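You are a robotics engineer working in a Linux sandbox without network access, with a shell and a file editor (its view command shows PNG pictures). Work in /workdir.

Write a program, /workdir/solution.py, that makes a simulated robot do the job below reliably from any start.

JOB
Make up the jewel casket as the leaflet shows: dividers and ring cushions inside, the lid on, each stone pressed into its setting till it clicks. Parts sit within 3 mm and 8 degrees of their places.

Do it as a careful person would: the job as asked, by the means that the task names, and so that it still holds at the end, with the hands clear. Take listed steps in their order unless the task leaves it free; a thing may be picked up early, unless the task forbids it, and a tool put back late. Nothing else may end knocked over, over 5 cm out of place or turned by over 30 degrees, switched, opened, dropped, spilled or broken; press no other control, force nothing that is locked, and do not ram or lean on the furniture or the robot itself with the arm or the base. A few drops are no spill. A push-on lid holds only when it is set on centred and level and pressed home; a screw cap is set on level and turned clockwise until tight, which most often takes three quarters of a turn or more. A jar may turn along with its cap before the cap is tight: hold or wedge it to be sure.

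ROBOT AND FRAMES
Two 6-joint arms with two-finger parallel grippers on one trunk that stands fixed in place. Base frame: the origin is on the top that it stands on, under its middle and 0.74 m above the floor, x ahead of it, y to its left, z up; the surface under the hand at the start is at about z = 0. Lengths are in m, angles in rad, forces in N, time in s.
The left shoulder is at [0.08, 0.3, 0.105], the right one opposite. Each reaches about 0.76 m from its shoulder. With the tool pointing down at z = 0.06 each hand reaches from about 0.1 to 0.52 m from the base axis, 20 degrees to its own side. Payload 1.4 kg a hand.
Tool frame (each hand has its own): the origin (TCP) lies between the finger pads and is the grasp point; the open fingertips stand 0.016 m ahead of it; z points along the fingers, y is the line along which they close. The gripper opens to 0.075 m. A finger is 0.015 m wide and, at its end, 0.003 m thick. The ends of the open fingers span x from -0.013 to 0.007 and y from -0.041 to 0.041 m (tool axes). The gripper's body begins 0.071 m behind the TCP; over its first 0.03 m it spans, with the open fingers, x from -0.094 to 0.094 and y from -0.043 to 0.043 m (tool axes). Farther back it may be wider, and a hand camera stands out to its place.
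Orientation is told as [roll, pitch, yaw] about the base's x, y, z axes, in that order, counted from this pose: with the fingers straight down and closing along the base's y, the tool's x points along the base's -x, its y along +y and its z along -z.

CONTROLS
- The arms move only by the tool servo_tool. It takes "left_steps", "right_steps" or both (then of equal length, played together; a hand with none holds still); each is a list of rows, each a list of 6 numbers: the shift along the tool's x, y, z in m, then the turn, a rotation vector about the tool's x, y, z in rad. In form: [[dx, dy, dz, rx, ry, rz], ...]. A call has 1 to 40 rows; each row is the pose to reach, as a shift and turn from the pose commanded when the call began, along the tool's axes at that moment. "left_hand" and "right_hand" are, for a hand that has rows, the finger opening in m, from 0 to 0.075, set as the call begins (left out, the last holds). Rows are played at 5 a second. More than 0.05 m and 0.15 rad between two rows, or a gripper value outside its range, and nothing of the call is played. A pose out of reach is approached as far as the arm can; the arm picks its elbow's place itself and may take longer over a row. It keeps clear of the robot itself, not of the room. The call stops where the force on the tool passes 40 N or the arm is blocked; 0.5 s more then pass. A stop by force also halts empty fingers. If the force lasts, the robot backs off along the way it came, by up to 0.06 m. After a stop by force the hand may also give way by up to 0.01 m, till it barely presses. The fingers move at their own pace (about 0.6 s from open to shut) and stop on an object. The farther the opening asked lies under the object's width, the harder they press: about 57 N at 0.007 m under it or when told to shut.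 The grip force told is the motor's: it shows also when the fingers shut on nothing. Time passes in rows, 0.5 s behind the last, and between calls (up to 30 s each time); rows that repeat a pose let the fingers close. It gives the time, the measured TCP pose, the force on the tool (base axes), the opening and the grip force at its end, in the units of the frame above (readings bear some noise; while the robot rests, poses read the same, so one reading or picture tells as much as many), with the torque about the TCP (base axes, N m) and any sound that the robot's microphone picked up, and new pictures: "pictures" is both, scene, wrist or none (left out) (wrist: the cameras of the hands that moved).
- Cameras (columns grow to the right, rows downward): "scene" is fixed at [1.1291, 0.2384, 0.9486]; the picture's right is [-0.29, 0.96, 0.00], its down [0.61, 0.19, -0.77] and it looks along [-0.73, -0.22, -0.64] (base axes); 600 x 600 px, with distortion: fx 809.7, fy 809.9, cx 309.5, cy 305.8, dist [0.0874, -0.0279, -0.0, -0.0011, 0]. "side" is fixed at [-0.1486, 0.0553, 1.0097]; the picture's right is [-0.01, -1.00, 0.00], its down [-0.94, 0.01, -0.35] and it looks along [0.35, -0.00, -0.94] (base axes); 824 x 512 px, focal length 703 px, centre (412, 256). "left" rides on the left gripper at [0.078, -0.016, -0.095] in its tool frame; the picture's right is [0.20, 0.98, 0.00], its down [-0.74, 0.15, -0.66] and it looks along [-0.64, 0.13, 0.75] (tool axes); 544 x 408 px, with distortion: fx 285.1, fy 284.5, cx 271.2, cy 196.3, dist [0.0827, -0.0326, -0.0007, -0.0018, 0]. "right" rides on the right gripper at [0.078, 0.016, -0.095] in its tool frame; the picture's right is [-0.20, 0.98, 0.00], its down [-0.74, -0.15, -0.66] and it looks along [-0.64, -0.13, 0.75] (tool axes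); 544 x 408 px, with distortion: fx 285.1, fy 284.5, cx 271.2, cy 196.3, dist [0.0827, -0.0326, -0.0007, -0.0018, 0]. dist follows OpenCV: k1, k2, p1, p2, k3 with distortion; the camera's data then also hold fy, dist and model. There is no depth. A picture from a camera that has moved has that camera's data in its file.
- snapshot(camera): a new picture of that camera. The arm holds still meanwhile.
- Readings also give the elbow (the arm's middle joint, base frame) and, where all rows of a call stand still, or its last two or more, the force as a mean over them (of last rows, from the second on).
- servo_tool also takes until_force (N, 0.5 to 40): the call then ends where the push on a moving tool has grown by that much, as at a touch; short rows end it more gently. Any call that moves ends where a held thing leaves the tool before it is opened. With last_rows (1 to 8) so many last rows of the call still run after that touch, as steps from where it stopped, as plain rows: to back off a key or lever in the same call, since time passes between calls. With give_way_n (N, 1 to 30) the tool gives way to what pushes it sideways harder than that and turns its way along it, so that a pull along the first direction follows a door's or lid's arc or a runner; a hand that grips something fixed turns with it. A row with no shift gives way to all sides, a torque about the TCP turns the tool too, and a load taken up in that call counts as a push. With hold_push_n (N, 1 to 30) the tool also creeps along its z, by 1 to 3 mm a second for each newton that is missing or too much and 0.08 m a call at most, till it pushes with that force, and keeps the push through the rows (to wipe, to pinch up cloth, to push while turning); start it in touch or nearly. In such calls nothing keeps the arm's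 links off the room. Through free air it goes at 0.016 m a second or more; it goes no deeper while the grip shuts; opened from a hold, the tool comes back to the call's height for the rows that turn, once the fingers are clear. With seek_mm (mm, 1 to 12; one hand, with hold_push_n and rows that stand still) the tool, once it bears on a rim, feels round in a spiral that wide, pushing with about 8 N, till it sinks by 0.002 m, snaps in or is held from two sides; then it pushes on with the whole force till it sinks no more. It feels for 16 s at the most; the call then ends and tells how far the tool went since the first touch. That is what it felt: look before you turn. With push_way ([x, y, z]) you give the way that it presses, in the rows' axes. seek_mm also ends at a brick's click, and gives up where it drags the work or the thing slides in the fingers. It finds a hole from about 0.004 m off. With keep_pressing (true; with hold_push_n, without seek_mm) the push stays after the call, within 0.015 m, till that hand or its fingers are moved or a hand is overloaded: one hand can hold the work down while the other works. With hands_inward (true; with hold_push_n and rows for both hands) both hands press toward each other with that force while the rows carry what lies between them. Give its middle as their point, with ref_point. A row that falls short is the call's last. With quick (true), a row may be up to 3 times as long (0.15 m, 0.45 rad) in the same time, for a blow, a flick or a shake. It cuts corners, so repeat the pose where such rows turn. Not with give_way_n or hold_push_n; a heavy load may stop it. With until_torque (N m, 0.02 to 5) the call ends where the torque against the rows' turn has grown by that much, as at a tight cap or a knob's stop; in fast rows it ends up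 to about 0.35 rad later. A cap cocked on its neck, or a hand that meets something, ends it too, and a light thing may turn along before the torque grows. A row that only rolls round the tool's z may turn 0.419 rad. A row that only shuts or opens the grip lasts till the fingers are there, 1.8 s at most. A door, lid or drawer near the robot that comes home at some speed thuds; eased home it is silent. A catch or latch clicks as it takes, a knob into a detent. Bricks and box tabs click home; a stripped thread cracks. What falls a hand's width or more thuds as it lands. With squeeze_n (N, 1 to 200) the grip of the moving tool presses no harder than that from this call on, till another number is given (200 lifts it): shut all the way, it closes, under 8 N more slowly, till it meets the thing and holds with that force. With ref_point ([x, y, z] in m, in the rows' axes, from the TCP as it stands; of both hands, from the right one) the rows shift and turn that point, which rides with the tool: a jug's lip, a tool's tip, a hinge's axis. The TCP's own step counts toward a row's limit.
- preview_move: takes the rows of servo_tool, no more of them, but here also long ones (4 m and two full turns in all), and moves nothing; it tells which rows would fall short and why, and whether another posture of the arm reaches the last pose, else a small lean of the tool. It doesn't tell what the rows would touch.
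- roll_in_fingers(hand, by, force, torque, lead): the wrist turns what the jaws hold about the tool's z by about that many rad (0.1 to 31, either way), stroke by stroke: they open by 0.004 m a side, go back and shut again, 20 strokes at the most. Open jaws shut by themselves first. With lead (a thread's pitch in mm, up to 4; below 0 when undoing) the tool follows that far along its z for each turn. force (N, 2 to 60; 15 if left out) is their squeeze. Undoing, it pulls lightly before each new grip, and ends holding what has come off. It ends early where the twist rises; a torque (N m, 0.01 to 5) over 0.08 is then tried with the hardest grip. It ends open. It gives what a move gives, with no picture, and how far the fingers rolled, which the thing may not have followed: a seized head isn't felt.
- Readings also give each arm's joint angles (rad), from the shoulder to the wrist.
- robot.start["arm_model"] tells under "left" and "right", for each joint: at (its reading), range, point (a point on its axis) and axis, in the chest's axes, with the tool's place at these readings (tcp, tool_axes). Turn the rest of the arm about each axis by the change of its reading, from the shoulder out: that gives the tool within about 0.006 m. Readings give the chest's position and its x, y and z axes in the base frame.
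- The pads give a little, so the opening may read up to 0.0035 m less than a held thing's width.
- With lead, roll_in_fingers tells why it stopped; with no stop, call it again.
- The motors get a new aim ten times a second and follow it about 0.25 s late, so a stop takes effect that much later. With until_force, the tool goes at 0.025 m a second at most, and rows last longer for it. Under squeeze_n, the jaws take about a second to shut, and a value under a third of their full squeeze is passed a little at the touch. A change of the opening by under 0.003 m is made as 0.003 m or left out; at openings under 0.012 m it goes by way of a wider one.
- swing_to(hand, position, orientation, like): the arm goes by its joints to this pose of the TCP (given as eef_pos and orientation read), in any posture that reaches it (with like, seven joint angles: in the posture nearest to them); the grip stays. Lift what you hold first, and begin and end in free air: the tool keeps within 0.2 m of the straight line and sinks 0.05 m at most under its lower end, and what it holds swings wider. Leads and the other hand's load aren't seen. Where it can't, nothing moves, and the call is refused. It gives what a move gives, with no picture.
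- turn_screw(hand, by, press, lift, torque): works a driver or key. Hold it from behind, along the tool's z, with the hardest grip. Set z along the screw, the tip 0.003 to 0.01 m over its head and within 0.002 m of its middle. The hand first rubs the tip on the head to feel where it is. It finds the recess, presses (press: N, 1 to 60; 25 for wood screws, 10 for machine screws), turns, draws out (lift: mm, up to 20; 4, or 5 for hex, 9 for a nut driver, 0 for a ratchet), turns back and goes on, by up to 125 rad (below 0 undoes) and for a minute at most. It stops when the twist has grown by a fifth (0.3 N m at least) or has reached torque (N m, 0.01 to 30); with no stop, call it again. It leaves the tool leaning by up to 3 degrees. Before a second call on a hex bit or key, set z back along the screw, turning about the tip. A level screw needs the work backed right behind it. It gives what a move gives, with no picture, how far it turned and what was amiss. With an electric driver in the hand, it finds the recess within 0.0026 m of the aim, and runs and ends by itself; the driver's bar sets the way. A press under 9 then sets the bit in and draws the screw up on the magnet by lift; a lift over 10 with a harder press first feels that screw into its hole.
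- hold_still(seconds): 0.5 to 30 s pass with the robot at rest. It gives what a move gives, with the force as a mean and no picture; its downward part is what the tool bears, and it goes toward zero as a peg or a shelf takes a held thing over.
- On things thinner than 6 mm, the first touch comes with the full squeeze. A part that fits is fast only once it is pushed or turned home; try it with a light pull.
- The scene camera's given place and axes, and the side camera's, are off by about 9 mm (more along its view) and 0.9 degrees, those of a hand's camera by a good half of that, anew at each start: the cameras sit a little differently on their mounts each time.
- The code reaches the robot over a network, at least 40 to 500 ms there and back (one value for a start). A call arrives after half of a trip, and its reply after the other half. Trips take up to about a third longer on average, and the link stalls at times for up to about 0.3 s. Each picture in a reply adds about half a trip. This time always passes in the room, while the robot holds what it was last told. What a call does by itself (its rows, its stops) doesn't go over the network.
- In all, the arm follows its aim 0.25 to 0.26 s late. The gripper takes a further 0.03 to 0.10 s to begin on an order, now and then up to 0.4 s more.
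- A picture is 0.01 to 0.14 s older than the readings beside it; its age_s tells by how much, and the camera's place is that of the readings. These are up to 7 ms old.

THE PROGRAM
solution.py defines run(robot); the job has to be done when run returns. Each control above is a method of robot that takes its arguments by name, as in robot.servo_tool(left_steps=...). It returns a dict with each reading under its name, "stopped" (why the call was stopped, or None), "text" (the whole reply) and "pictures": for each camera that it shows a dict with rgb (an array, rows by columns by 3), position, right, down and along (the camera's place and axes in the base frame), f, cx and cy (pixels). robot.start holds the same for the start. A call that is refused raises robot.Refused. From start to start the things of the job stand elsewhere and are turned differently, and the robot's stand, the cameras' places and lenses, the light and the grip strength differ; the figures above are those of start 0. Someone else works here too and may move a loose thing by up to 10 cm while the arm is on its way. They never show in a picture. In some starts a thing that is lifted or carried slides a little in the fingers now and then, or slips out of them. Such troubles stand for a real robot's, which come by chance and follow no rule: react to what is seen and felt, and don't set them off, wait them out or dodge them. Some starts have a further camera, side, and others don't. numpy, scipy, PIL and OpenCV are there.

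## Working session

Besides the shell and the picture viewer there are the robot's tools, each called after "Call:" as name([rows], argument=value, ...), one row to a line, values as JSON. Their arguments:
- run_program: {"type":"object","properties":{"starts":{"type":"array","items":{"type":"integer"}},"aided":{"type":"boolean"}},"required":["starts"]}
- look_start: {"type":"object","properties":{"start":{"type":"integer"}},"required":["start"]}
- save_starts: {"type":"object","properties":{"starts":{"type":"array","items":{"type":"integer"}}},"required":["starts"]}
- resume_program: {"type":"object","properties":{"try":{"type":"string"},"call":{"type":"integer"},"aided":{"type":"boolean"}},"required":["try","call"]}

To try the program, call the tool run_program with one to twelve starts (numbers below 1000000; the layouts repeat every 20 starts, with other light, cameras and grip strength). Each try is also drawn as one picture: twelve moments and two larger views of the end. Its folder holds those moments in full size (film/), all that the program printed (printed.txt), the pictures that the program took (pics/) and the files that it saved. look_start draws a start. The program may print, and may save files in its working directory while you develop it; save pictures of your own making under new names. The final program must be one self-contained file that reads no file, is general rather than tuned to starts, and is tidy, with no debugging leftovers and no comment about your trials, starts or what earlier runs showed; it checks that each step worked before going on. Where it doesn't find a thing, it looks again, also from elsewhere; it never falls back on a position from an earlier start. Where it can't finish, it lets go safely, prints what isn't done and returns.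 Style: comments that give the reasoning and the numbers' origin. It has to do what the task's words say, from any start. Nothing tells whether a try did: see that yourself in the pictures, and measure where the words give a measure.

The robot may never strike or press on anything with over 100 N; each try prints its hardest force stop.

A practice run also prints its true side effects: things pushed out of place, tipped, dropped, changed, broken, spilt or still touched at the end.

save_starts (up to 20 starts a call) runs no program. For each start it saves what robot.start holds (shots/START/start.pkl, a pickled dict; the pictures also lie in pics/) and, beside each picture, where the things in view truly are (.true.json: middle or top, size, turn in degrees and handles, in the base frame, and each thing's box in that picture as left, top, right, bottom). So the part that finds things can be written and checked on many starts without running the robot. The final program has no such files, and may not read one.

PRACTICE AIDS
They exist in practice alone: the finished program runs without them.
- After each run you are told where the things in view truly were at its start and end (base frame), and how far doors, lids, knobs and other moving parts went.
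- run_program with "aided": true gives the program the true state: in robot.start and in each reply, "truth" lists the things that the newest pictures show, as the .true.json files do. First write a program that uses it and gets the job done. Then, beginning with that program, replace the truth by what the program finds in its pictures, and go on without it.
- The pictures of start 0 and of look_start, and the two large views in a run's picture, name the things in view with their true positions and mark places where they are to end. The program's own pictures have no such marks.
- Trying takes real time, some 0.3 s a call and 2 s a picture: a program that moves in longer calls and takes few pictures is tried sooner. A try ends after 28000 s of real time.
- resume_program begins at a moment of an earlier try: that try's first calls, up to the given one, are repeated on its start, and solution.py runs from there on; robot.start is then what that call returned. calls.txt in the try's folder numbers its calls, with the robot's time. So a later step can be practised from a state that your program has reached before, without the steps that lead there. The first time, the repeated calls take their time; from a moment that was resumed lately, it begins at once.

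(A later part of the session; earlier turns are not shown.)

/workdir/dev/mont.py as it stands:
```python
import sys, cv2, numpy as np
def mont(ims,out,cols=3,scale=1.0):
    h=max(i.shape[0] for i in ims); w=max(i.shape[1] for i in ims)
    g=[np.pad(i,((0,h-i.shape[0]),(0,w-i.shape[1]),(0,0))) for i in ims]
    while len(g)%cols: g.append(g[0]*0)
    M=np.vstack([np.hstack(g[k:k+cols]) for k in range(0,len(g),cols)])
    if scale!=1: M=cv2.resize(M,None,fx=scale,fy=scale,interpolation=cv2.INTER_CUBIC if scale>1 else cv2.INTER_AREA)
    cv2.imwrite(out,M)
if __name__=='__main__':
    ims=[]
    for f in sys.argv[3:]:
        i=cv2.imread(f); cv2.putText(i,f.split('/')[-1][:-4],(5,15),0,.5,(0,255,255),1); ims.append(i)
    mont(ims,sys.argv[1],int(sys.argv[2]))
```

```bash
cd /workdir; ls -la . src dev tmp runs; wc -l src/* dev/*
```

```text
.:
total 48
drwxr-xr-x  9 agent agent 4096 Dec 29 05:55 .
drwxr-xr-x 22 root  root  4096 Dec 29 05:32 ..
drwxr-xr-x  2 agent agent 4096 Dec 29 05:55 dev
drwxr-xr-x  2 agent agent 4096 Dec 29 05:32 pics
drwxr-xr-x 10 agent agent 4096 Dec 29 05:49 runs
drwxr-xr-x 22 agent agent 4096 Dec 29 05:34 shots
-rw-r--r--  1 agent agent 4341 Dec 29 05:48 solution.py
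drwxr-xr-x  2 agent agent 4096 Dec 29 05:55 src
drwxr-xr-x  3 agent agent 4096 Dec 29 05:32 start0
drwxr-xr-x  2 agent agent 4096 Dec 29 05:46 tmp

dev:
total 60
drwxr-xr-x 2 agent agent 4096 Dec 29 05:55 .
drwxr-xr-x 9 agent agent 4096 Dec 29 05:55 ..
-rw-r--r-- 1 agent agent 6308 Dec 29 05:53 ba.py
-rw-r--r-- 1 agent agent 1193 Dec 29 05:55 common.py
-rw-r--r-- 1 agent agent 1694 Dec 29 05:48 e1.py
-rw-r--r-- 1 agent agent 2722 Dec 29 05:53 edge.py
-rw-r--r-- 1 agent agent 2486 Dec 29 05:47 errm.py
-rw-r--r-- 1 agent agent 2647 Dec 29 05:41 explib.py
-rw-r--r-- 1 agent agent 4727 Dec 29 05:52 fing.py
-rw-r--r-- 1 agent agent 1989 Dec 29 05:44 geo.py
-rw-r--r-- 1 agent agent 1685 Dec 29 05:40 kin0.py
-rw-r--r-- 1 agent agent  666 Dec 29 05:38 mont.py
-rw-r--r-- 1 agent agent 2309 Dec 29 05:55 poses.py

runs:
total 40
drwxr-xr-x 10 agent agent 4096 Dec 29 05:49 .
drwxr-xr-x  9 agent agent 4096 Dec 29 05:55 ..
drwxr-xr-x  4 agent agent 4096 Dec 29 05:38 002_start2
drwxr-xr-x  4 agent agent 4096 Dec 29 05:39 003_start0
drwxr-xr-x  4 agent agent 4096 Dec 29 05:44 004_start0
drwxr-xr-x  4 agent agent 4096 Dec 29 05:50 005_start10
drwxr-xr-x  4 agent agent 4096 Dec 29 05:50 005_start15
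drwxr-xr-x  4 agent agent 4096 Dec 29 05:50 005_start3
drwxr-xr-x  4 agent agent 4096 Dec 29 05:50 005_start4
drwxr-xr-x  4 agent agent 4096 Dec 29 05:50 005_start5

src:
total 36
drwxr-xr-x 2 agent agent  4096 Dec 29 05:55 .
drwxr-xr-x 9 agent agent  4096 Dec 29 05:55 ..
-rw-r--r-- 1 agent agent  5227 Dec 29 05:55 10_shapes.py
-rw-r--r-- 1 agent agent 14318 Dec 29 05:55 20_vision.py
-rw-r--r-- 1 agent agent  2935 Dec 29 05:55 30_model.py

tmp:
total 61604
drwxr-xr-x 2 agent agent     4096 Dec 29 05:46 .
drwxr-xr-x 9 agent agent     4096 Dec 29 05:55 ..
-rw-r--r-- 1 agent agent      802 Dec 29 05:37 a.py
-rw-r--r-- 1 agent agent      851 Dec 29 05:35 b.py
-rw-r--r-- 1 agent agent    40479 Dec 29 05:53 ba0.pkl
-rw-r--r-- 1 agent agent      849 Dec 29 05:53 c.py
-rw-r--r-- 1 agent agent 35997242 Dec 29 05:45 init0.pkl
-rw-r--r-- 1 agent agent  1705300 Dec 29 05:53 m.png
-rw-r--r-- 1 agent agent  2439037 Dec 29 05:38 m2.png
-rw-r--r-- 1 agent agent  3235208 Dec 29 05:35 scene0.png
-rw-r--r-- 1 agent agent  3148058 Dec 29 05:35 scene12.png
-rw-r--r-- 1 agent agent   890579 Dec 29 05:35 scene18.png
-rw-r--r-- 1 agent agent  3259874 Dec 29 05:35 scene6.png
-rw-r--r-- 1 agent agent  2360138 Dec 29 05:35 side0.png
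-rw-r--r-- 1 agent agent  2534379 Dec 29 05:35 side12.png
-rw-r--r-- 1 agent agent  2407745 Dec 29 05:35 side16.png
-rw-r--r-- 1 agent agent  2577960 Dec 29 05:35 side4.png
-rw-r--r-- 1 agent agent  2442306 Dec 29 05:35 side8.png
  142 src/10_shapes.py
  285 src/20_vision.py
   61 src/30_model.py
   97 dev/ba.py
   20 dev/common.py
   28 dev/e1.py
   40 dev/edge.py
   37 dev/errm.py
   50 dev/explib.py
   67 dev/fing.py
   34 dev/geo.py
   34 dev/kin0.py
   13 dev/mont.py
   32 dev/poses.py
  940 total
```

```bash
cd /workdir; cat src/10_shapes.py src/20_vision.py src/30_model.py
```

```text
"""Makes up the jewel casket in the leaflet's order, guided by the two hand cameras.

The arms' readings are some degrees and millimetres off, while the parts fit to about half a
millimetre. So every picture is matched against the outlines of the bench, which calibrates
the arm that took it, and every part is steered by where it is seen to be.

All places are in the bench frame: its origin lies on the table under the middle of the
casket's wooden frame, x runs across the mat toward the leaflet, y along the mat toward the
dividers, z up. Poses are 4 x 4 matrices; a twist is a shift followed by a rotation vector.
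"""
import itertools

import cv2
import numpy as np
from scipy.spatial.transform import Rotation

MM = 0.001
DEG = np.pi / 180
UP = np.array([0.0, 0.0, 1.0])


# ---------------------------------------------------------------- poses

def pose(position=(0, 0, 0), turn=(0, 0, 0)):
    """The pose with this position and rotation vector."""
    matrix = np.eye(4)
    matrix[:3, :3] = cv2.Rodrigues(np.asarray(turn, float))[0]
    matrix[:3, 3] = position
    return matrix


def from_twist(twist):
    return pose(twist[:3], twist[3:])


def to_twist(matrix):
    return np.r_[matrix[:3, 3], Rotation.from_matrix(matrix[:3, :3]).as_rotvec()]


def inverse(matrix):
    result = np.eye(4)
    result[:3, :3] = matrix[:3, :3].T
    result[:3, 3] = -matrix[:3, 3] @ matrix[:3, :3]
    return result


def apply(matrix, points):
    return np.asarray(points, float) @ matrix[:3, :3].T + matrix[:3, 3]


def flat(x, y, z=0.0, yaw=0.0):
    """A level pose."""
    return pose((x, y, z), (0, 0, yaw))


def yaw_of(matrix):
    return np.arctan2(matrix[1, 0] - matrix[0, 1], matrix[0, 0] + matrix[1, 1])


def tilt_of(matrix):
    return np.arccos(np.clip(matrix[2, 2], -1, 1))


def unit(vector):
    return vector / (np.linalg.norm(vector, axis=-1, keepdims=True) + 1e-12)


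def spread(shift, turn):
    """The covariance of a twist from its standard deviations (numbers or triples)."""
    return np.diag(np.r_[np.broadcast_to(shift, 3), np.broadcast_to(turn, 3)] ** 2)


def carry_twist(matrix):
    """The 6 x 6 map of a small twist about a pose's own axes to one about its parent's."""
    turn, (x, y, z) = matrix[:3, :3], matrix[:3, 3]
    lever = np.array([[0, -z, y], [z, 0, -x], [-y, x, 0]])
    return np.block([[turn, lever @ turn], [np.zeros((3, 3)), turn]])


# ---------------------------------------------------------------- shapes
# Things are described as convex solids, given by their corners. The sizes (written in mm)
# are those of the kit and of the gripper, measured by triangulation from the hand cameras.

def block(x0, x1, y0, y1, z0, z1):
    return np.array(list(itertools.product((x0, x1), (y0, y1), (z0, z1))), float) * MM


def oval(a, b, count=32):
    angle = np.arange(count) * 2 * np.pi / count
    return np.c_[a * np.cos(angle), b * np.sin(angle)]


def cut_square(half, cut):
    return np.array([[sx * (half - cut * k), sy * (half - cut * (1 - k))]
                     for sx in (-1, 1) for sy in (-1, 1) for k in (0, 1)])


def stack(*layers):
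    """A solid through several outlines, each given with its height."""
    return np.vstack([np.c_[xy, np.full(len(xy), z)] for xy, z in layers]) * MM


class Solid:
    """A convex solid, the colour cue that marks its outline, and how far off it can be seen."""

    def __init__(self, corners, cue, sight=0.35, fine=False):
        self.corners, self.cue, self.sight = corners, cue, sight
        self.fine = fine  # so thin that a wide search would take its neighbour for it

    def moved(self, matrix):
        return Solid(apply(matrix, self.corners), self.cue, self.sight, self.fine)


MAT_TOP = 12 * MM
MAT_HALF = np.array([124.5, 309.0]) * MM
RIM_TOP = 46 * MM
MAT = Solid(block(-124.8, 123.6, -308.9, 308.4, 11.99, 12), 'mat', sight=0.45)
FRAME = Solid(block(-58.2, 58.2, -80.3, 80.3, 12, 21.3), 'wood')
CASKET_BODY = block(-47, 47, -69, 69, 12, 46)
OPENING = Solid(block(-43.5, 43.5, -65.6, 65.6, 45.19, 45.2), 'lining')
RIBS = [Solid(corners, 'rib', sight=0.22, fine=True)
        for wall in (-1, 1) for side in (-1, 1) for corners in (
            block(side * 2, side * 4.5, wall * 63.8, wall * 61, 16, 37.7),
            block(wall * 41.7, wall * 38.9, -22 + side * 2, -22 + side * 4.5, 16, 37.7),
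            block(wall * 41.7, wall * 38.9, 22 + side * 2, 22 + side * 4.5, 16, 37.7))]

# The finger as three cross-sections along the tool's z. Each has the corners front inside,
# front outside, rear inside and rear outside, as (x, distance from the pad's face).
FINGER_SECTIONS = [
    (13.4, [(6.9, -0.1), (6.9, 2.9), (-4.5, -0.1), (-4.5, 0.9)]),
    (-6.6, [(7.0, 0.4), (5.3, 6.8), (-21.9, 0.15), (-21.9, 1.15)]),
    (-42.0, [(7.0, 2.8), (7.3, 18.7), (-55.7, 3.1), (-55.7, 4.1)]),
    (-66.0, [(8.0, 4.0), (8.0, 24.0), (-92.0, 4.0), (-92.0, 22.0)]),
]


def finger_solids(gap):
    """Both fingers in the tool frame, each as three solids from the tip back."""
    rings = [np.array([(x, y, z) for x, y in ring]) * MM + (0, gap / 2, 0)
             for z, ring in FINGER_SECTIONS]
    return [Solid(np.vstack(pair) * (1, side, 1), 'finger')
            for pair in zip(rings, rings[1:]) for side in (-1, 1)]


# ---------------------------------------------------------------- pictures

def log_ratio(rgb, first, second):
    """Colour ratios do not change with shade. The 6 keeps the grain of dark pixels small."""
    return np.log((rgb[..., first] + 6) / (rgb[..., second] + 6))


def redness(rgb):
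    return log_ratio(rgb, 0, 1)


def blueness(rgb):
    return log_ratio(rgb, 2, 1)


def is_mat(rgb):
    return (redness(rgb) < 0.02) & (redness(rgb) > -0.3) & (np.abs(blueness(rgb) + 0.06) < 0.2)


# For each cue: a measure that drops from inside an outline to outside, the least drop that
# counts as an edge, and a test of the colours found inside and outside.
CUES = {
    'mat': (lambda c: -redness(c), 0.1, lambda i, o: is_mat(i) & (redness(o) > 0.1)),
    'wood': (redness, 0.1, lambda i, o: is_mat(o) & (redness(i) > 0.1)),
    'lining': (lambda c: -c[..., 0] / 100, 0.15, lambda i, o: blueness(i) > 0.1),
    'rib': (lambda c: log_ratio(c, 0, 2), 0.12, lambda i, o: blueness(o) > 0.05),
    'finger': (lambda c: -np.log(c.mean(-1) + 6), 0.2, lambda i, o: i.mean(-1) < 90),
    'gold': (lambda c: -blueness(c) + redness(c) / 2, 0.1, lambda i, o: blueness(i) < -0.1),
    'plate': (lambda c: np.log(c[..., 0] + 6), 0.12, lambda i, o: is_mat(o)),
}


class View:
    """A picture from a hand's camera, with its lens and its pose in the bench frame."""

    def __init__(self, picture, gain):
        self.rgb = picture['rgb'].astype(np.float32) * gain.astype(np.float32)
        self.focal = np.array([picture['f'], picture.get('fy', picture['f'])])
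        self.centre = np.array([picture['cx'], picture['cy']])
        self.dist = np.asarray(picture.get('dist', np.zeros(5)), float)
        self.camera = np.eye(4)
        self.blocked = np.zeros(self.rgb.shape[:2], np.uint8)

    @property
    def eye(self):
        return self.camera[:3, 3]

    def project(self, points):
        """Pixels of points, by OpenCV's lens model. Points far outside the view stay outside."""
        local = (np.asarray(points, float) - self.eye) @ self.camera[:3, :3]
        xy = local[..., :2] / np.maximum(local[..., 2:], 1e-3)
        x, y = xy[..., 0], xy[..., 1]
        k1, k2, p1, p2 = self.dist[:4]
        r2 = np.minimum(x * x + y * y, 2.0)
        radial = 1 + k1 * r2 + k2 * r2 * r2
        near = r2 < 2.0
        bent = np.stack([x * radial + near * (2 * p1 * x * y + p2 * (r2 + 2 * x * x)),
                         y * radial + near * (2 * p2 * x * y + p1 * (r2 + 2 * y * y))], -1)
        return np.clip(bent * self.focal + self.centre, -5000, 5000)

    def on_plane(self, pixels, height):
        """The points at this height that the pixels show."""
        bent = ((np.asarray(pixels, float) - self.centre) / self.focal).reshape(-1, 1, 2)
        xy = cv2.undistortPoints(bent, np.eye(3), self.dist)[:, 0]
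        rays = np.c_[xy, np.ones(len(xy))] @ self.camera[:3, :3].T
        reach = (height - self.eye[2]) / np.minimum(rays[:, 2], -1e-3)
        return self.eye + rays * reach[:, None]

    def shows(self, pixels, border=4):
        """Which pixels lie in the picture and clear of the hand and of what it holds."""
        rows, columns = self.blocked.shape
        u, v = np.round(pixels[..., 0]).astype(int), np.round(pixels[..., 1]).astype(int)
        inside = (u >= border) & (u < columns - border) & (v >= border) & (v < rows - border)
        return inside & (self.blocked[np.clip(v, 0, rows - 1), np.clip(u, 0, columns - 1)] == 0)

    def block_out(self, corners, margin=4):
        hull = cv2.convexHull(np.round(self.project(corners)).astype(np.int32))
        cv2.fillConvexPoly(self.blocked, hull, 1)
        cv2.polylines(self.blocked, [hull], True, 1, 2 * margin)

    def sample(self, pixels):
        return cv2.remap(self.rgb, pixels.astype(np.float32), None, cv2.INTER_LINEAR,
                         borderMode=cv2.BORDER_REPLICATE)

    def plan(self, height, centre, half, step):
        """The picture laid on a level plane: colours, where they are valid, and their places."""
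        xs, ys = (centre[k] + np.arange(-half[k], half[k], step) for k in (0, 1))
        points = np.stack([*np.meshgrid(xs, ys, indexing='ij'),
                           np.full((len(xs), len(ys)), height)], -1)
        pixels = self.project(points)
        return self.sample(pixels), self.shows(pixels), points


def outline(corners, eye, spacing):
    """Points along the outline of a convex solid, a given angle apart as seen from the eye,
    and the outline's direction at each."""
    rays = corners - eye
    axis = unit(rays.mean(0))
    if (unit(rays) @ axis).min() < 0.2:  # a wide flat solid right under the eye
        axis = -UP
    across = unit(np.cross(axis, (0.36, 0.48, 0.8)))
    depth = np.maximum(rays @ axis, 1e-3)
    image = np.c_[rays @ across, rays @ np.cross(axis, across)] / depth[:, None]
    order = cv2.convexHull((image * 1000).astype(np.float32), returnPoints=False)[:, 0]
    start = corners[order]
    edge = np.roll(start, -1, 0) - start
    angle = np.linalg.norm(edge, axis=1) / np.linalg.norm(start + edge / 2 - eye, axis=1)
    travelled = np.r_[0, np.cumsum(angle)]
    marks = np.arange(spacing / 2, travelled[-1], spacing)
    k = np.searchsorted(travelled, marks) - 1
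    return start[k] + edge[k] * ((marks - travelled[k]) / angle[k])[:, None], unit(edge[k])


def behind_block(points, eye, corners):
    """Which points an axis-aligned block hides from the eye."""
    ray = eye - points + 1e-12
    low = (corners.min(0) + 0.2 * MM - points) / ray
    high = (corners.max(0) - 0.2 * MM - points) / ray
    enter, leave = np.minimum(low, high).max(1), np.maximum(low, high).min(1)
    return (leave > np.maximum(enter, 0)) & (enter < 1)


def find_edges(view, cue, pixels, normals, reach):
    """How far along each normal the cue's edge lies, in pixels, and where one was found."""
    measure, least, plausible = CUES[cue]
    steps = np.arange(-reach - 3, reach + 3.01, 0.5)
    line = pixels[:, None] + normals[:, None] * steps[:, None]
    along = normals[:, None, ::-1] * (1, -1)
    colours = sum(view.sample(line + along * k) for k in (-1, 0, 1)) / 3
    kernel = np.array([[1, 2, 2, 1, 0, -1, -2, -2, -1]]) / 6
    drop = cv2.filter2D(measure(colours).astype(np.float32), -1, kernel)[:, 6:-6]
    steps = steps[6:-6]
    best = (drop * (1 - 0.4 * (steps / (reach + 1)) ** 2)).argmax(1)
    index = np.arange(len(pixels))
    window = colours[index[:, None], best[:, None] + np.arange(13)]
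    inner, outer = window[:, 1:4].mean(1), window[:, -4:-1].mean(1)
    # Blur mixes colours linearly, so the exact place is where their difference changes fastest.
    # Most of the common brightness is left out of it, since shadows lie along many edges.
    common = unit(unit(inner) + unit(outer))
    contrast = inner - outer - 0.7 * common * ((inner - outer) * common).sum(1, keepdims=True)
    slope = np.maximum(-np.diff((window * contrast[:, None]).sum(2)), 0) ** 2
    slope *= np.hanning(14)[1:-1]
    offset = steps[best] + slope @ (np.arange(12) - 5.5) / 2 / (slope.sum(1) + 1e-9)
    found = (drop[index, best] > least) & (best > 0) & (best < len(steps) - 1)
    return offset, found & plausible(inner, outer)


def match_outline(view, solids, place, reach, hidden=None):
    """Matches the outlines of solids at a place. Gives the model's points, the pixels and normals
    of the edges found for them, and how many points were looked for."""
    eye = apply(inverse(place), view.eye)
    found, sought = [], 0
    for solid in solids:
        if solid.fine and reach > 4:
            continue
        size = np.ptp(solid.corners, axis=0).max()
        points, ways = outline(solid.corners, eye, (2.5 if size < 0.05 else 5) / view.focal[0])
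        pixels = view.project(apply(place, points))
        keep = view.shows(pixels) & (np.linalg.norm(points - eye, axis=1) < solid.sight)
        if hidden is not None and keep.any():
            keep &= ~hidden(points, eye, solid)
        if not keep.any():
            continue
        points, ways, pixels = points[keep], ways[keep], pixels[keep]
        normals = unit(view.project(apply(place, points + ways * 1e-4)) - pixels)[:, ::-1] * (1, -1)
        inward = view.project(apply(place, points + (solid.corners.mean(0) - points) * 1e-3))
        normals *= -np.sign(((inward - pixels) * normals).sum(1, keepdims=True))
        offset, good = find_edges(view, solid.cue, pixels, normals, reach)
        good &= view.shows(pixels + normals * offset[:, None])
        found.append((points[good], (pixels + normals * offset[:, None])[good], normals[good]))
        sought += len(points)
    if not found:
        return np.zeros((0, 3)), np.zeros((0, 2)), np.zeros((0, 2)), 0
    return (*(np.concatenate(column) for column in zip(*found)), sought)


class Fit:
    """The pose that lays the outlines of some solids on the edges in one or more views.

    The guess counts as a measurement with the given covariance. The search narrows from round
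    to round (reaches, in pixels). With slack, each view may be off by about that distance.
    Results: place; information, what the edges alone tell of it; count, the number of points
    within a pixel of their edge; share, their part of all points looked for.
    """

    EDGE_NOISE = 0.8  # pixels; thrice the scatter, since neighbouring points err alike

    def __init__(self, views, solids, guess, covariance, reaches, hidden=None, slack=0.0):
        size = 6 + 3 * len(views)
        prior = np.eye(size) / max(slack, 1e-6) ** 2
        prior[:6, :6] = np.linalg.inv(covariance)
        self.place, shifts = guess, np.zeros((len(views), 3))
        for reach in reaches:
            matches = [match_outline(view, solids, pose(shift) @ self.place, reach, hidden)
                       for view, shift in zip(views, shifts)]
            for _ in range(3):
                normal, gradient, errors = np.zeros((size, size)), np.zeros(size), []
                for k, (view, match) in enumerate(zip(views, matches)):
                    error, slope = self._linearise(view, pose(shifts[k]) @ self.place, *match[:3])
                    rows = np.zeros((len(error), size))
                    rows[:, :6] = slope
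                    rows[:, 6 + 3 * k:9 + 3 * k] = slope[:, :3] @ self.place[:3, :3].T
                    weight = 1 / (1 + (error / (reach / 3)) ** 2) ** 2 / self.EDGE_NOISE ** 2
                    normal += rows.T @ (rows * weight[:, None])
                    gradient += rows.T @ (weight * error)
                    errors.append(error)
                state = np.r_[to_twist(inverse(guess) @ self.place), shifts.ravel()]
                step = -np.linalg.solve(normal + prior, gradient + prior @ state)
                self.place = self.place @ from_twist(step[:6])
                shifts = shifts + step[6:].reshape(-1, 3)
        errors = np.abs(np.concatenate(errors))
        self.shifts = shifts
        self.information = normal[:6, :6]
        self.covariance = np.linalg.inv(normal + prior)[:6, :6]
        self.sought = sum(match[3] for match in matches)
        self.count = int((errors < 1).sum())
        self.share = self.count / max(self.sought, 1)
        self.quality = np.exp(-(errors / 0.7) ** 2).sum() / max(self.sought, 1)

    @staticmethod
    def _linearise(view, place, points, pixels, normals):
        """Each point's distance from its edge, and how that changes with a twist of the place."""
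        world = apply(place, points)
        at = view.project(world)
        pull = np.stack([((view.project(world + 1e-5 * axis) - at) * normals).sum(1) / 1e-5
                         for axis in place[:3, :3].T], 1)
        return ((at - pixels) * normals).sum(1), np.c_[pull, np.cross(points, pull)]


def hidden_on_bench(points, eye, solid):
    """The casket hides what lies behind it; its ribs show only through its opening."""
    if solid.cue == 'rib':
        share = (RIM_TOP - points[:, 2:]) / (eye[2] - points[:, 2:])
        return (np.abs(points + (eye - points) * share)[:, :2] > (41 * MM, 63 * MM)).any(1)
    if solid.corners[:, 2].max() > RIM_TOP - 1.5 * MM:
        return np.zeros(len(points), bool)
    return behind_block(points, eye, CASKET_BODY)


def hidden_on_fingers(points, eye, solid):
    """Only the fingers' long edges and tips are outlines, not the joints between the solids."""
    joints = np.array([z for z, _ in FINGER_SECTIONS[1:]]) * MM
    return (np.abs(points[:, 2:] - joints) < 1.5 * MM).any(1) | (points[:, 2] < -40 * MM)


def best_pattern_match(field, valid, pattern_at, yaws):
    """Slides turned patterns over a plan. Gives the best sum, its cell and its yaw."""
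    field = np.where(valid, field, 0).astype(np.float32)
    best = (-np.inf, None, None)
    for yaw in yaws:
        score = cv2.filter2D(field, -1, pattern_at(yaw), borderType=cv2.BORDER_CONSTANT)
        cell = np.unravel_index(score.argmax(), score.shape)
        best = max(best, (float(score[cell]), cell, yaw), key=lambda entry: entry[0])
    return best


def turned_grid(half, step, yaw):
    """The cells of a square pattern, in the axes of a thing turned by yaw."""
    ticks = np.arange(-round(half / step), round(half / step) + 1) * step
    x, y = np.meshgrid(ticks, ticks, indexing='ij')
    return x * np.cos(yaw) + y * np.sin(yaw), y * np.cos(yaw) - x * np.sin(yaw)


def is_lining(rgb):
    return (blueness(rgb) > 0.22) & (redness(rgb) < 0.05) & (redness(rgb) > -0.45)


def spot_casket(view, centre):
    """Where the blue inside of the casket lies in a view: its pose and the share of it seen."""
    step = 3 * MM
    colours, valid, points = view.plan(RIM_TOP, centre, (0.25, 0.45), step)

    def pattern(yaw):
        x, y = turned_grid(0.095, step, yaw)
        distance = np.maximum(np.abs(x) - 43 * MM, np.abs(y) - 65 * MM)
        return np.where(distance < 0, 1, np.where(distance < 15 * MM, -1, 0)).astype(np.float32)

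    score, cell, yaw = best_pattern_match(is_lining(colours) - 0.3, valid, pattern,
                                          np.arange(-32, 33, 4) * DEG)
    x, y = turned_grid(0.095, step, yaw)
    inside = ((np.abs(x) < 43 * MM) & (np.abs(y) < 65 * MM)).astype(np.float32)
    blue = cv2.filter2D((is_lining(colours) & valid).astype(np.float32), -1, inside / inside.sum())
    return flat(*points[cell][:2], 0, yaw), blue[cell]


# ---------------------------------------------------------------- the arm's model

JOINTS = [0, 1, 3, 4, 5, 6]  # the readings list seven; the third does not exist on this arm
TOOL_DOWN = np.diag([-1.0, 1.0, -1.0])  # the tool's axes at roll, pitch and yaw 0


def tool_pose(position, yaw=0.0, pitch=0.0, roll=0.0):
    matrix = pose(position)
    matrix[:3, :3] = Rotation.from_euler('xyz', (roll, pitch, yaw)).as_matrix() @ TOOL_DOWN
    return matrix


class Chain:
    """An arm's nominal kinematics in the base frame, from robot.start['arm_model']."""

    def __init__(self, model, chest):
        self.axes = unit(np.array(model['axis'], float)[JOINTS])
        self.points = np.array(model['point'], float)[JOINTS] + chest
        self.zero = np.array(model['at'], float)[JOINTS]
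        self.limits = np.array(model['range'], float)[JOINTS]
        self.tool = pose(np.array(model['tcp']) + chest)
        self.tool[:3, :3] = Rotation.from_matrix(np.array(model['tool_axes']).T).as_matrix()

    def forward(self, angles):
        """The tool's pose, and each joint's axis and a point on it."""
        moved, axes, points = np.eye(4), np.zeros((6, 3)), np.zeros((6, 3))
        for k in range(6):
            axes[k] = moved[:3, :3] @ self.axes[k]
            points[k] = moved[:3, :3] @ self.points[k] + moved[:3, 3]
            turn = pose(turn=self.axes[k] * (angles[k] - self.zero[k]))
            turn[:3, 3] = self.points[k] - turn[:3, :3] @ self.points[k]
            moved = moved @ turn
        return moved @ self.tool, axes, points

    def solve(self, target, seed=None):
        """Joint angles for a tool pose, elbow up and whatever the limits; None if too far."""
        angles = self._seed(target) if seed is None else np.array(seed, float)
        for _ in range(30):
            tool, axes, points = self.forward(angles)
            error = np.r_[target[:3, 3] - tool[:3, 3],
                          cv2.Rodrigues(target[:3, :3] @ tool[:3, :3].T)[0].ravel()]
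            if np.abs(error).max() < 2e-5:
                return angles
            slope = np.r_[np.cross(axes, tool[:3, 3] - points).T, axes.T]
            step = np.linalg.solve(slope.T @ slope + 1e-5 * np.eye(6), slope.T @ error)
            angles += step * min(1, 0.4 / np.abs(step).max())
        return None

    def _seed(self, target):
        """A half-bent arm that points at the wrist's place, with the hand rolled to suit."""
        wrist = apply(target, (-0.044, 0, -0.2)) - self.points[0]
        bearing = np.arctan2(wrist[1], wrist[0])
        roll = yaw_of(target[:3, :3] @ TOOL_DOWN) - bearing
        roll = (roll + np.pi) % (2 * np.pi) - np.pi
        upright = np.sign(self.forward(self.zero)[1][5, 2])
        return np.array([bearing * self.axes[0, 2], 0.3, 1.6, 1.2, np.pi / 2, roll * upright])

    def margin(self, angles):
        return np.minimum(angles - self.limits[:, 0], self.limits[:, 1] - angles).min()
```

```bash
cd /workdir; cat dev/common.py dev/poses.py dev/explib.py dev/errm.py tmp/a.py
```

```text
import sys,glob,pickle,os
sys.path.insert(0,'/workdir/dev')
for _f in sorted(glob.glob('/workdir/src/[0-9]*.py')): exec(compile(open(_f).read(),_f,'exec'),globals())
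from mont import mont
np.set_printoptions(suppress=True,linewidth=200,precision=3)
def mount0(h):
    s=1 if h=='right' else -1
    z=np.array([-.6435,-s*.1335,.7537]);x=np.array([-s*.2028,.9792,0]);M=pose([.0778,s*.0162,-.095]);M[:3,:3]=Rotation.from_matrix(np.c_[x,np.cross(z,x),z]).as_matrix();return M
def readpose(o,h): r=o[h+'_orientation']; return tool_pose(o[h+'_eef_pos'],r[2],r[1],r[0])
def overlay(view,items,s=1.5,crop=None,gamma=.8,text=''):
    x0,y0,x1,y1=crop or (0,0,544,300)
    im=cv2.resize((255*(np.clip(view.rgb[y0:y1,x0:x1,::-1],0,255)/255.)**gamma).astype('uint8'),None,fx=s,fy=s,interpolation=cv2.INTER_CUBIC)
    for solids,place in items:
        for so in solids:
            p,_=outline(apply(place,so.corners),view.eye,3/285/s*1.5)
            for u in view.project(p):
                u=(u-[x0,y0]+.5)*s-.5
                if 0<=u[0]<im.shape[1]-1 and 0<=u[1]<im.shape[0]-1: im[int(round(u[1])),int(round(u[0]))]=(0,255,255)
    cv2.putText(im,str(text),(3,13),0,.45,(0,255,255),1)
    return im
from common import *
out={}
for f in sorted(glob.glob('runs/00[45]_start*/log.pkl')):
    L=pickle.load(open(f,'rb'));st=L[0][2]
    cen=np.array([t for t in st['truth'] if 'long' in t['name']][0]['centre'])+[.085,-.2,-.023]
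    B=inverse(pose(cen))
    DIV=[Solid(block(-86.5,-83.5,136.5,263.5,12,34),'wood')]+[Solid(block(-31.5,51.5,y-1.5,y+1.5,12,34),'wood') for y in(135,190)]
    for h in('left','right'):
        ch=Chain(st['arm_model'][h],np.array([0,0,.105]));M=mount0(h);g=np.ones(3)
        v=View(st['pictures'][h],g);v.camera=M
        F=Fit([v],finger_solids(.075),np.eye(4),spread(.006,.006),(30,20,12,6,3,2),hidden_on_fingers);Mt=inverse(F.place)@M
        D=[];O=[o for n,k,o in L if n.endswith('rand') and h in o['pictures']]
        def mk(o,dq):
            q=ch.solve(readpose(o,h),np.array(o[h+'_joint angles'])[JOINTS]);T=B@ch.forward(q+dq)[0];v=View(o['pictures'][h],g);v.camera=T@Mt
            for s in finger_solids(.075): v.block_out(apply(T,s.corners))
            v.blocked[320:]=1
            return q,v
        dq=np.zeros(6);P=np.diag([2,2,3,3,2,2])**2*DEG**2
        sp=[spot_casket(mk(o,dq)[1],(0,0)) for o in O];order=np.argsort([-s[1] for s in sp]);res={}
        for n,i in enumerate(list(order)+list(order[:5])):
            q,v=mk(O[i],dq);T,ax,pt=ch.forward(q+dq);pt=apply(B,pt);J=-np.r_[np.cross(pt,ax).T,ax.T]
            S=J@(P+np.eye(6)*(.3*DEG)**2)@J.T+spread(.001,.002)
            if n==0:
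                G=Fit([v],[OPENING,FRAME],sp[i][0],spread(.01,.08),(14,10,7,5),hidden_on_bench).place;F=Fit([v],[OPENING,FRAME,MAT]+RIBS+DIV,G,spread(.01,.05),(10,6,4,3,2,2),hidden_on_bench)
            else: F=Fit([v],[OPENING,FRAME,MAT]+RIBS+DIV,np.eye(4),S*2,(14,10,6,4,3,2,2),hidden_on_bench)
            if F.count<100: continue
            C=inverse(F.place)@v.camera;res[i]=(q,C,F.covariance,F.count,F.share)
            if n<len(O):
                Rm=F.covariance+J@J.T*(.3*DEG)**2;K=P@J.T@np.linalg.inv(J@P@J.T+Rm);dq=dq+K@to_twist(F.place);P=P-K@J@P
        print(f[9:-8],h,len(res),'/',len(O),'share',np.percentile([r[4] for r in res.values()],[0,50]).round(2),'dq',(dq/DEG).round(1),'mount',(to_twist(inverse(M)@Mt)[:3]*1e3).round(1))
        out[f[9:-8],h]=(st['arm_model'][h],B,Mt,[res[i] for i in sorted(res)])
pickle.dump(out,open('tmp/poses.pkl','wb'))
import numpy as np, pickle, cv2
from scipy.spatial.transform import Rotation as Rot
R0=np.diag([-1.,1,-1])
def pose(p,rpy):
    T=np.eye(4); T[:3,:3]=Rot.from_euler('xyz',rpy).as_matrix()@R0; T[:3,3]=p; return T
class X:
    def __init__(s,robot):
        s.r=robot; s.last=robot.start; s.log=[('start',{},robot.start)]
    def read(s,h): return pose(s.last[h+'_eef_pos'],s.last[h+'_orientation'])
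    def call(s,name,tag='',**kw):
        o=getattr(s.r,name)(**kw)
        if 'left_eef_pos' in o or 'right_eef_pos' in o: s.last={**s.last,**o}
        s.log.append((name+':'+tag,kw,o)); return o
    def rows(s,A,B,step=0.04,rs=0.12,hold=0):
        d=A[:3,:3].T@(B[:3,3]-A[:3,3]); r=Rot.from_matrix(A[:3,:3].T@B[:3,:3]).as_rotvec()
        n=int(max(1,np.ceil(np.linalg.norm(d)/step),np.ceil(np.linalg.norm(r)/rs)))
        v=np.r_[d,r]
        return [(v*(i+1)/n).tolist() for i in range(n)]+[v.tolist()]*hold
    def go(s,h,T,tag='',step=0.04,hold=0,**kw):
        kw[h+'_steps']=s.rows(s.read(h),T,step=step,hold=hold)
        o=s.call('servo_tool',tag,**kw)
        if o['stopped']: print('STOP',tag,o['stopped'])
        return o
    def save(s,n='log.pkl'): pickle.dump(s.log,open(n,'wb'))
IDX=[0,1,3,4,5,6]
class Kin:
    def __init__(s,m):
        s.a=np.array(m['axis'],float)[IDX]; s.a/=np.linalg.norm(s.a,axis=1)[:,None]
        s.p=np.array(m['point'])[IDX]+[0,0,.105]; s.q0=np.array(m['at'])[IDX]; s.rng=np.array(m['range'])[IDX]
        s.M=np.eye(4); s.M[:3,:3]=Rot.from_matrix(np.array(m['tool_axes']).T).as_matrix(); s.M[:3,3]=np.array(m['tcp'])+[0,0,.105]
    def fk(s,q,jac=False):
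        T=np.eye(4);A=[];P=[]
        for k in range(6):
            A.append(T[:3,:3]@s.a[k]);P.append(T[:3,:3]@s.p[k]+T[:3,3])
            E=np.eye(4);E[:3,:3]=cv2.Rodrigues(s.a[k]*(q[k]-s.q0[k]))[0];E[:3,3]=s.p[k]-E[:3,:3]@s.p[k];T=T@E
        T=T@s.M
        if not jac: return T
        A=np.array(A);P=np.array(P)
        return T,np.r_[np.cross(A,T[:3,3]-P).T,A.T]
    def ik(s,T,q=None):
        if q is None:
            d=T[:3,3]-s.p[0]; q=np.array([np.arctan2(d[1],d[0])*np.sign(s.a[0][2]),.4,1.4,1.3,1.57,0])
        q=q.copy()
        for i in range(60):
            F,J=s.fk(q,True); e=np.r_[T[:3,3]-F[:3,3],Rot.from_matrix(T[:3,:3]@F[:3,:3].T).as_rotvec()]
            if np.abs(e).max()<1e-5: break
            d=np.linalg.solve(J.T@J+1e-5*np.eye(6),J.T@e); q+=d*min(1,.4/np.abs(d).max())
        ok=np.abs(e).max()<1e-4 and (q>s.rng[:,0]+.02).all() and (q<s.rng[:,1]-.02).all()
        return q,ok
def truth(o,name): return [t for t in (o['truth']['things'] if isinstance(o['truth'],dict) else o['truth']) if name in t['name']]
import sys;sys.path.insert(0,'/workdir/dev')
from geo import *
from explib import Kin,IDX,pose
np.set_printoptions(suppress=True,linewidth=200)
G,Cs,Cov,meta=pickle.load(open('tmp/ba0.pkl','rb'))
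L=pickle.load(open('runs/004_start0/log.pkl','rb'))
def grav(K,q):
    # link masses (kg) at the joints' points; the hand's at the roll axis
    T=np.eye(4);A=[];P=[]
    for k in range(6):
        A.append(T[:3,:3]@K.a[k]);P.append(T[:3,:3]@K.p[k]+T[:3,3])
        E=np.eye(4);E[:3,:3]=cv2.Rodrigues(K.a[k]*(q[k]-K.q0[k]))[0];E[:3,3]=K.p[k]-E[:3,:3]@K.p[k];T=T@E
    F=T@K.M
    ms=[(1,1.15,(P[1]+P[2])/2),(2,.7,P[2]*.45+P[3]*.55),(3,.45,P[4]),(4,.37,P[5]),(5,.75,F[:3,3]+F[:3,:3]@[-.035,0,-.1])]
    return np.array([sum(A[j]@np.cross(p-P[j],[0,0,-9.81*m]) for i,m,p in ms if i>=j) for j in range(6)])
if __name__=='__main__':
  for h in('left','right'):
    K=Kin(L[0][2]['arm_model'][h]);D=[(q,Cr,C,cv) for (hh,q,Cr),C,cv in zip(meta,Cs,Cov) if hh==h]
    M=np.linalg.inv(K.fk(D[0][0]))@D[0][1];M=M@dT(np.mean([logT(np.linalg.inv(K.fk(d[0])@M)@d[1]) for d in D],0))
    Q=np.array([K.ik(d[1]@np.linalg.inv(M),d[0])[0] for d in D]);TQ=np.array([grav(K,q) for q in Q]);DIR=np.sign(np.diff(Q,axis=0,prepend=Q[:1]))
    print(h,'q noise',np.std(Q-[d[0] for d in D],0).round(4))
    def fit(feat,name):
        nf=feat.shape[2]
        def rr(v): return [logT(np.linalg.inv(d[2])@K.fk(q+f@v[6:].reshape(nf,6).T@np.zeros(0) if 0 else q+(f*v[6:].reshape(nf,6).T).sum(1))@M@dT(v[:6])) for d,q,f in zip(D,Q,feat)]
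        Ws=[np.linalg.cholesky(np.linalg.inv(d[3]*1+np.diag([.0003]*3+[.001]*3)**2)).T for d in D]
        f=lambda v:np.r_[np.concatenate([W@r for W,r in zip(Ws,rr(v))]),v[:3]/.006,v[3:6]/.01,v[6:]/.05]
        s=least_squares(f,np.zeros(6+6*nf),x_scale=.01,loss='soft_l1',f_scale=2);v=s.x;r=np.array(rr(v))
        tip=np.linalg.inv(M)[:3,3];rt=r[:,:3]+np.cross(r[:,3:],tip)
        print(name,'cost',round(s.cost),'tcp mm',(1.48*np.median(abs(rt),0)*1000).round(2),'deg',np.degrees(1.48*np.median(abs(r[:,3:]),0)).round(2),'mount',(v[:3]*1000).round(1),np.degrees(v[3:6]).round(2));print(np.degrees(v[6:].reshape(nf,6)).round(2))
        return v
    one=np.ones_like(Q)
    fit(one[...,None],'offs')
    fit(np.stack([one,TQ],2),'flex')
    fit(np.stack([one,TQ,np.tanh(TQ/.05)],2),'flex+play')
    fit(np.stack([one,TQ,np.tanh(TQ/.05),DIR],2),'+dir')
    fit(np.stack([one,TQ,np.tanh(TQ/.05),DIR,Q-Q.mean(0)],2),'+gain')
    print('tq',TQ.mean(0).round(2),TQ.std(0).round(2))
import pickle, json, numpy as np, cv2
def things(i):
    th={}
    for c in ['scene','side','left','right']:
        try: t=json.load(open(f'shots/{i}/pics/000_{c}.true.json'))
        except: continue
        for x in t['things']:
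            th[(x['name'],tuple(x['centre']))]=x
    return [x for k,x in sorted(th.items())]
if __name__=='__main__':
  for i in range(20):
    T=things(i)
    f=lambda x:f"({x['centre'][0]*1000:.0f},{x['centre'][1]*1000:.0f},{x['centre'][2]*1000:.0f} y{x['yaw']:.0f}"+(f" T{x['tilt']}" if x['tilt'] else '')+")"
    print(i,end=' ')
    for n,s in [('leaflet','LF'),('body','B'),('lid','LID'),('long','LD'),('short','SD'),('cushion','C'),('turq','t'),('carn','c'),('lapis','l'),('ameth','a')]:
        print(s,*[f(x) for x in T if n in x['name']],end=' ')
    print()
```

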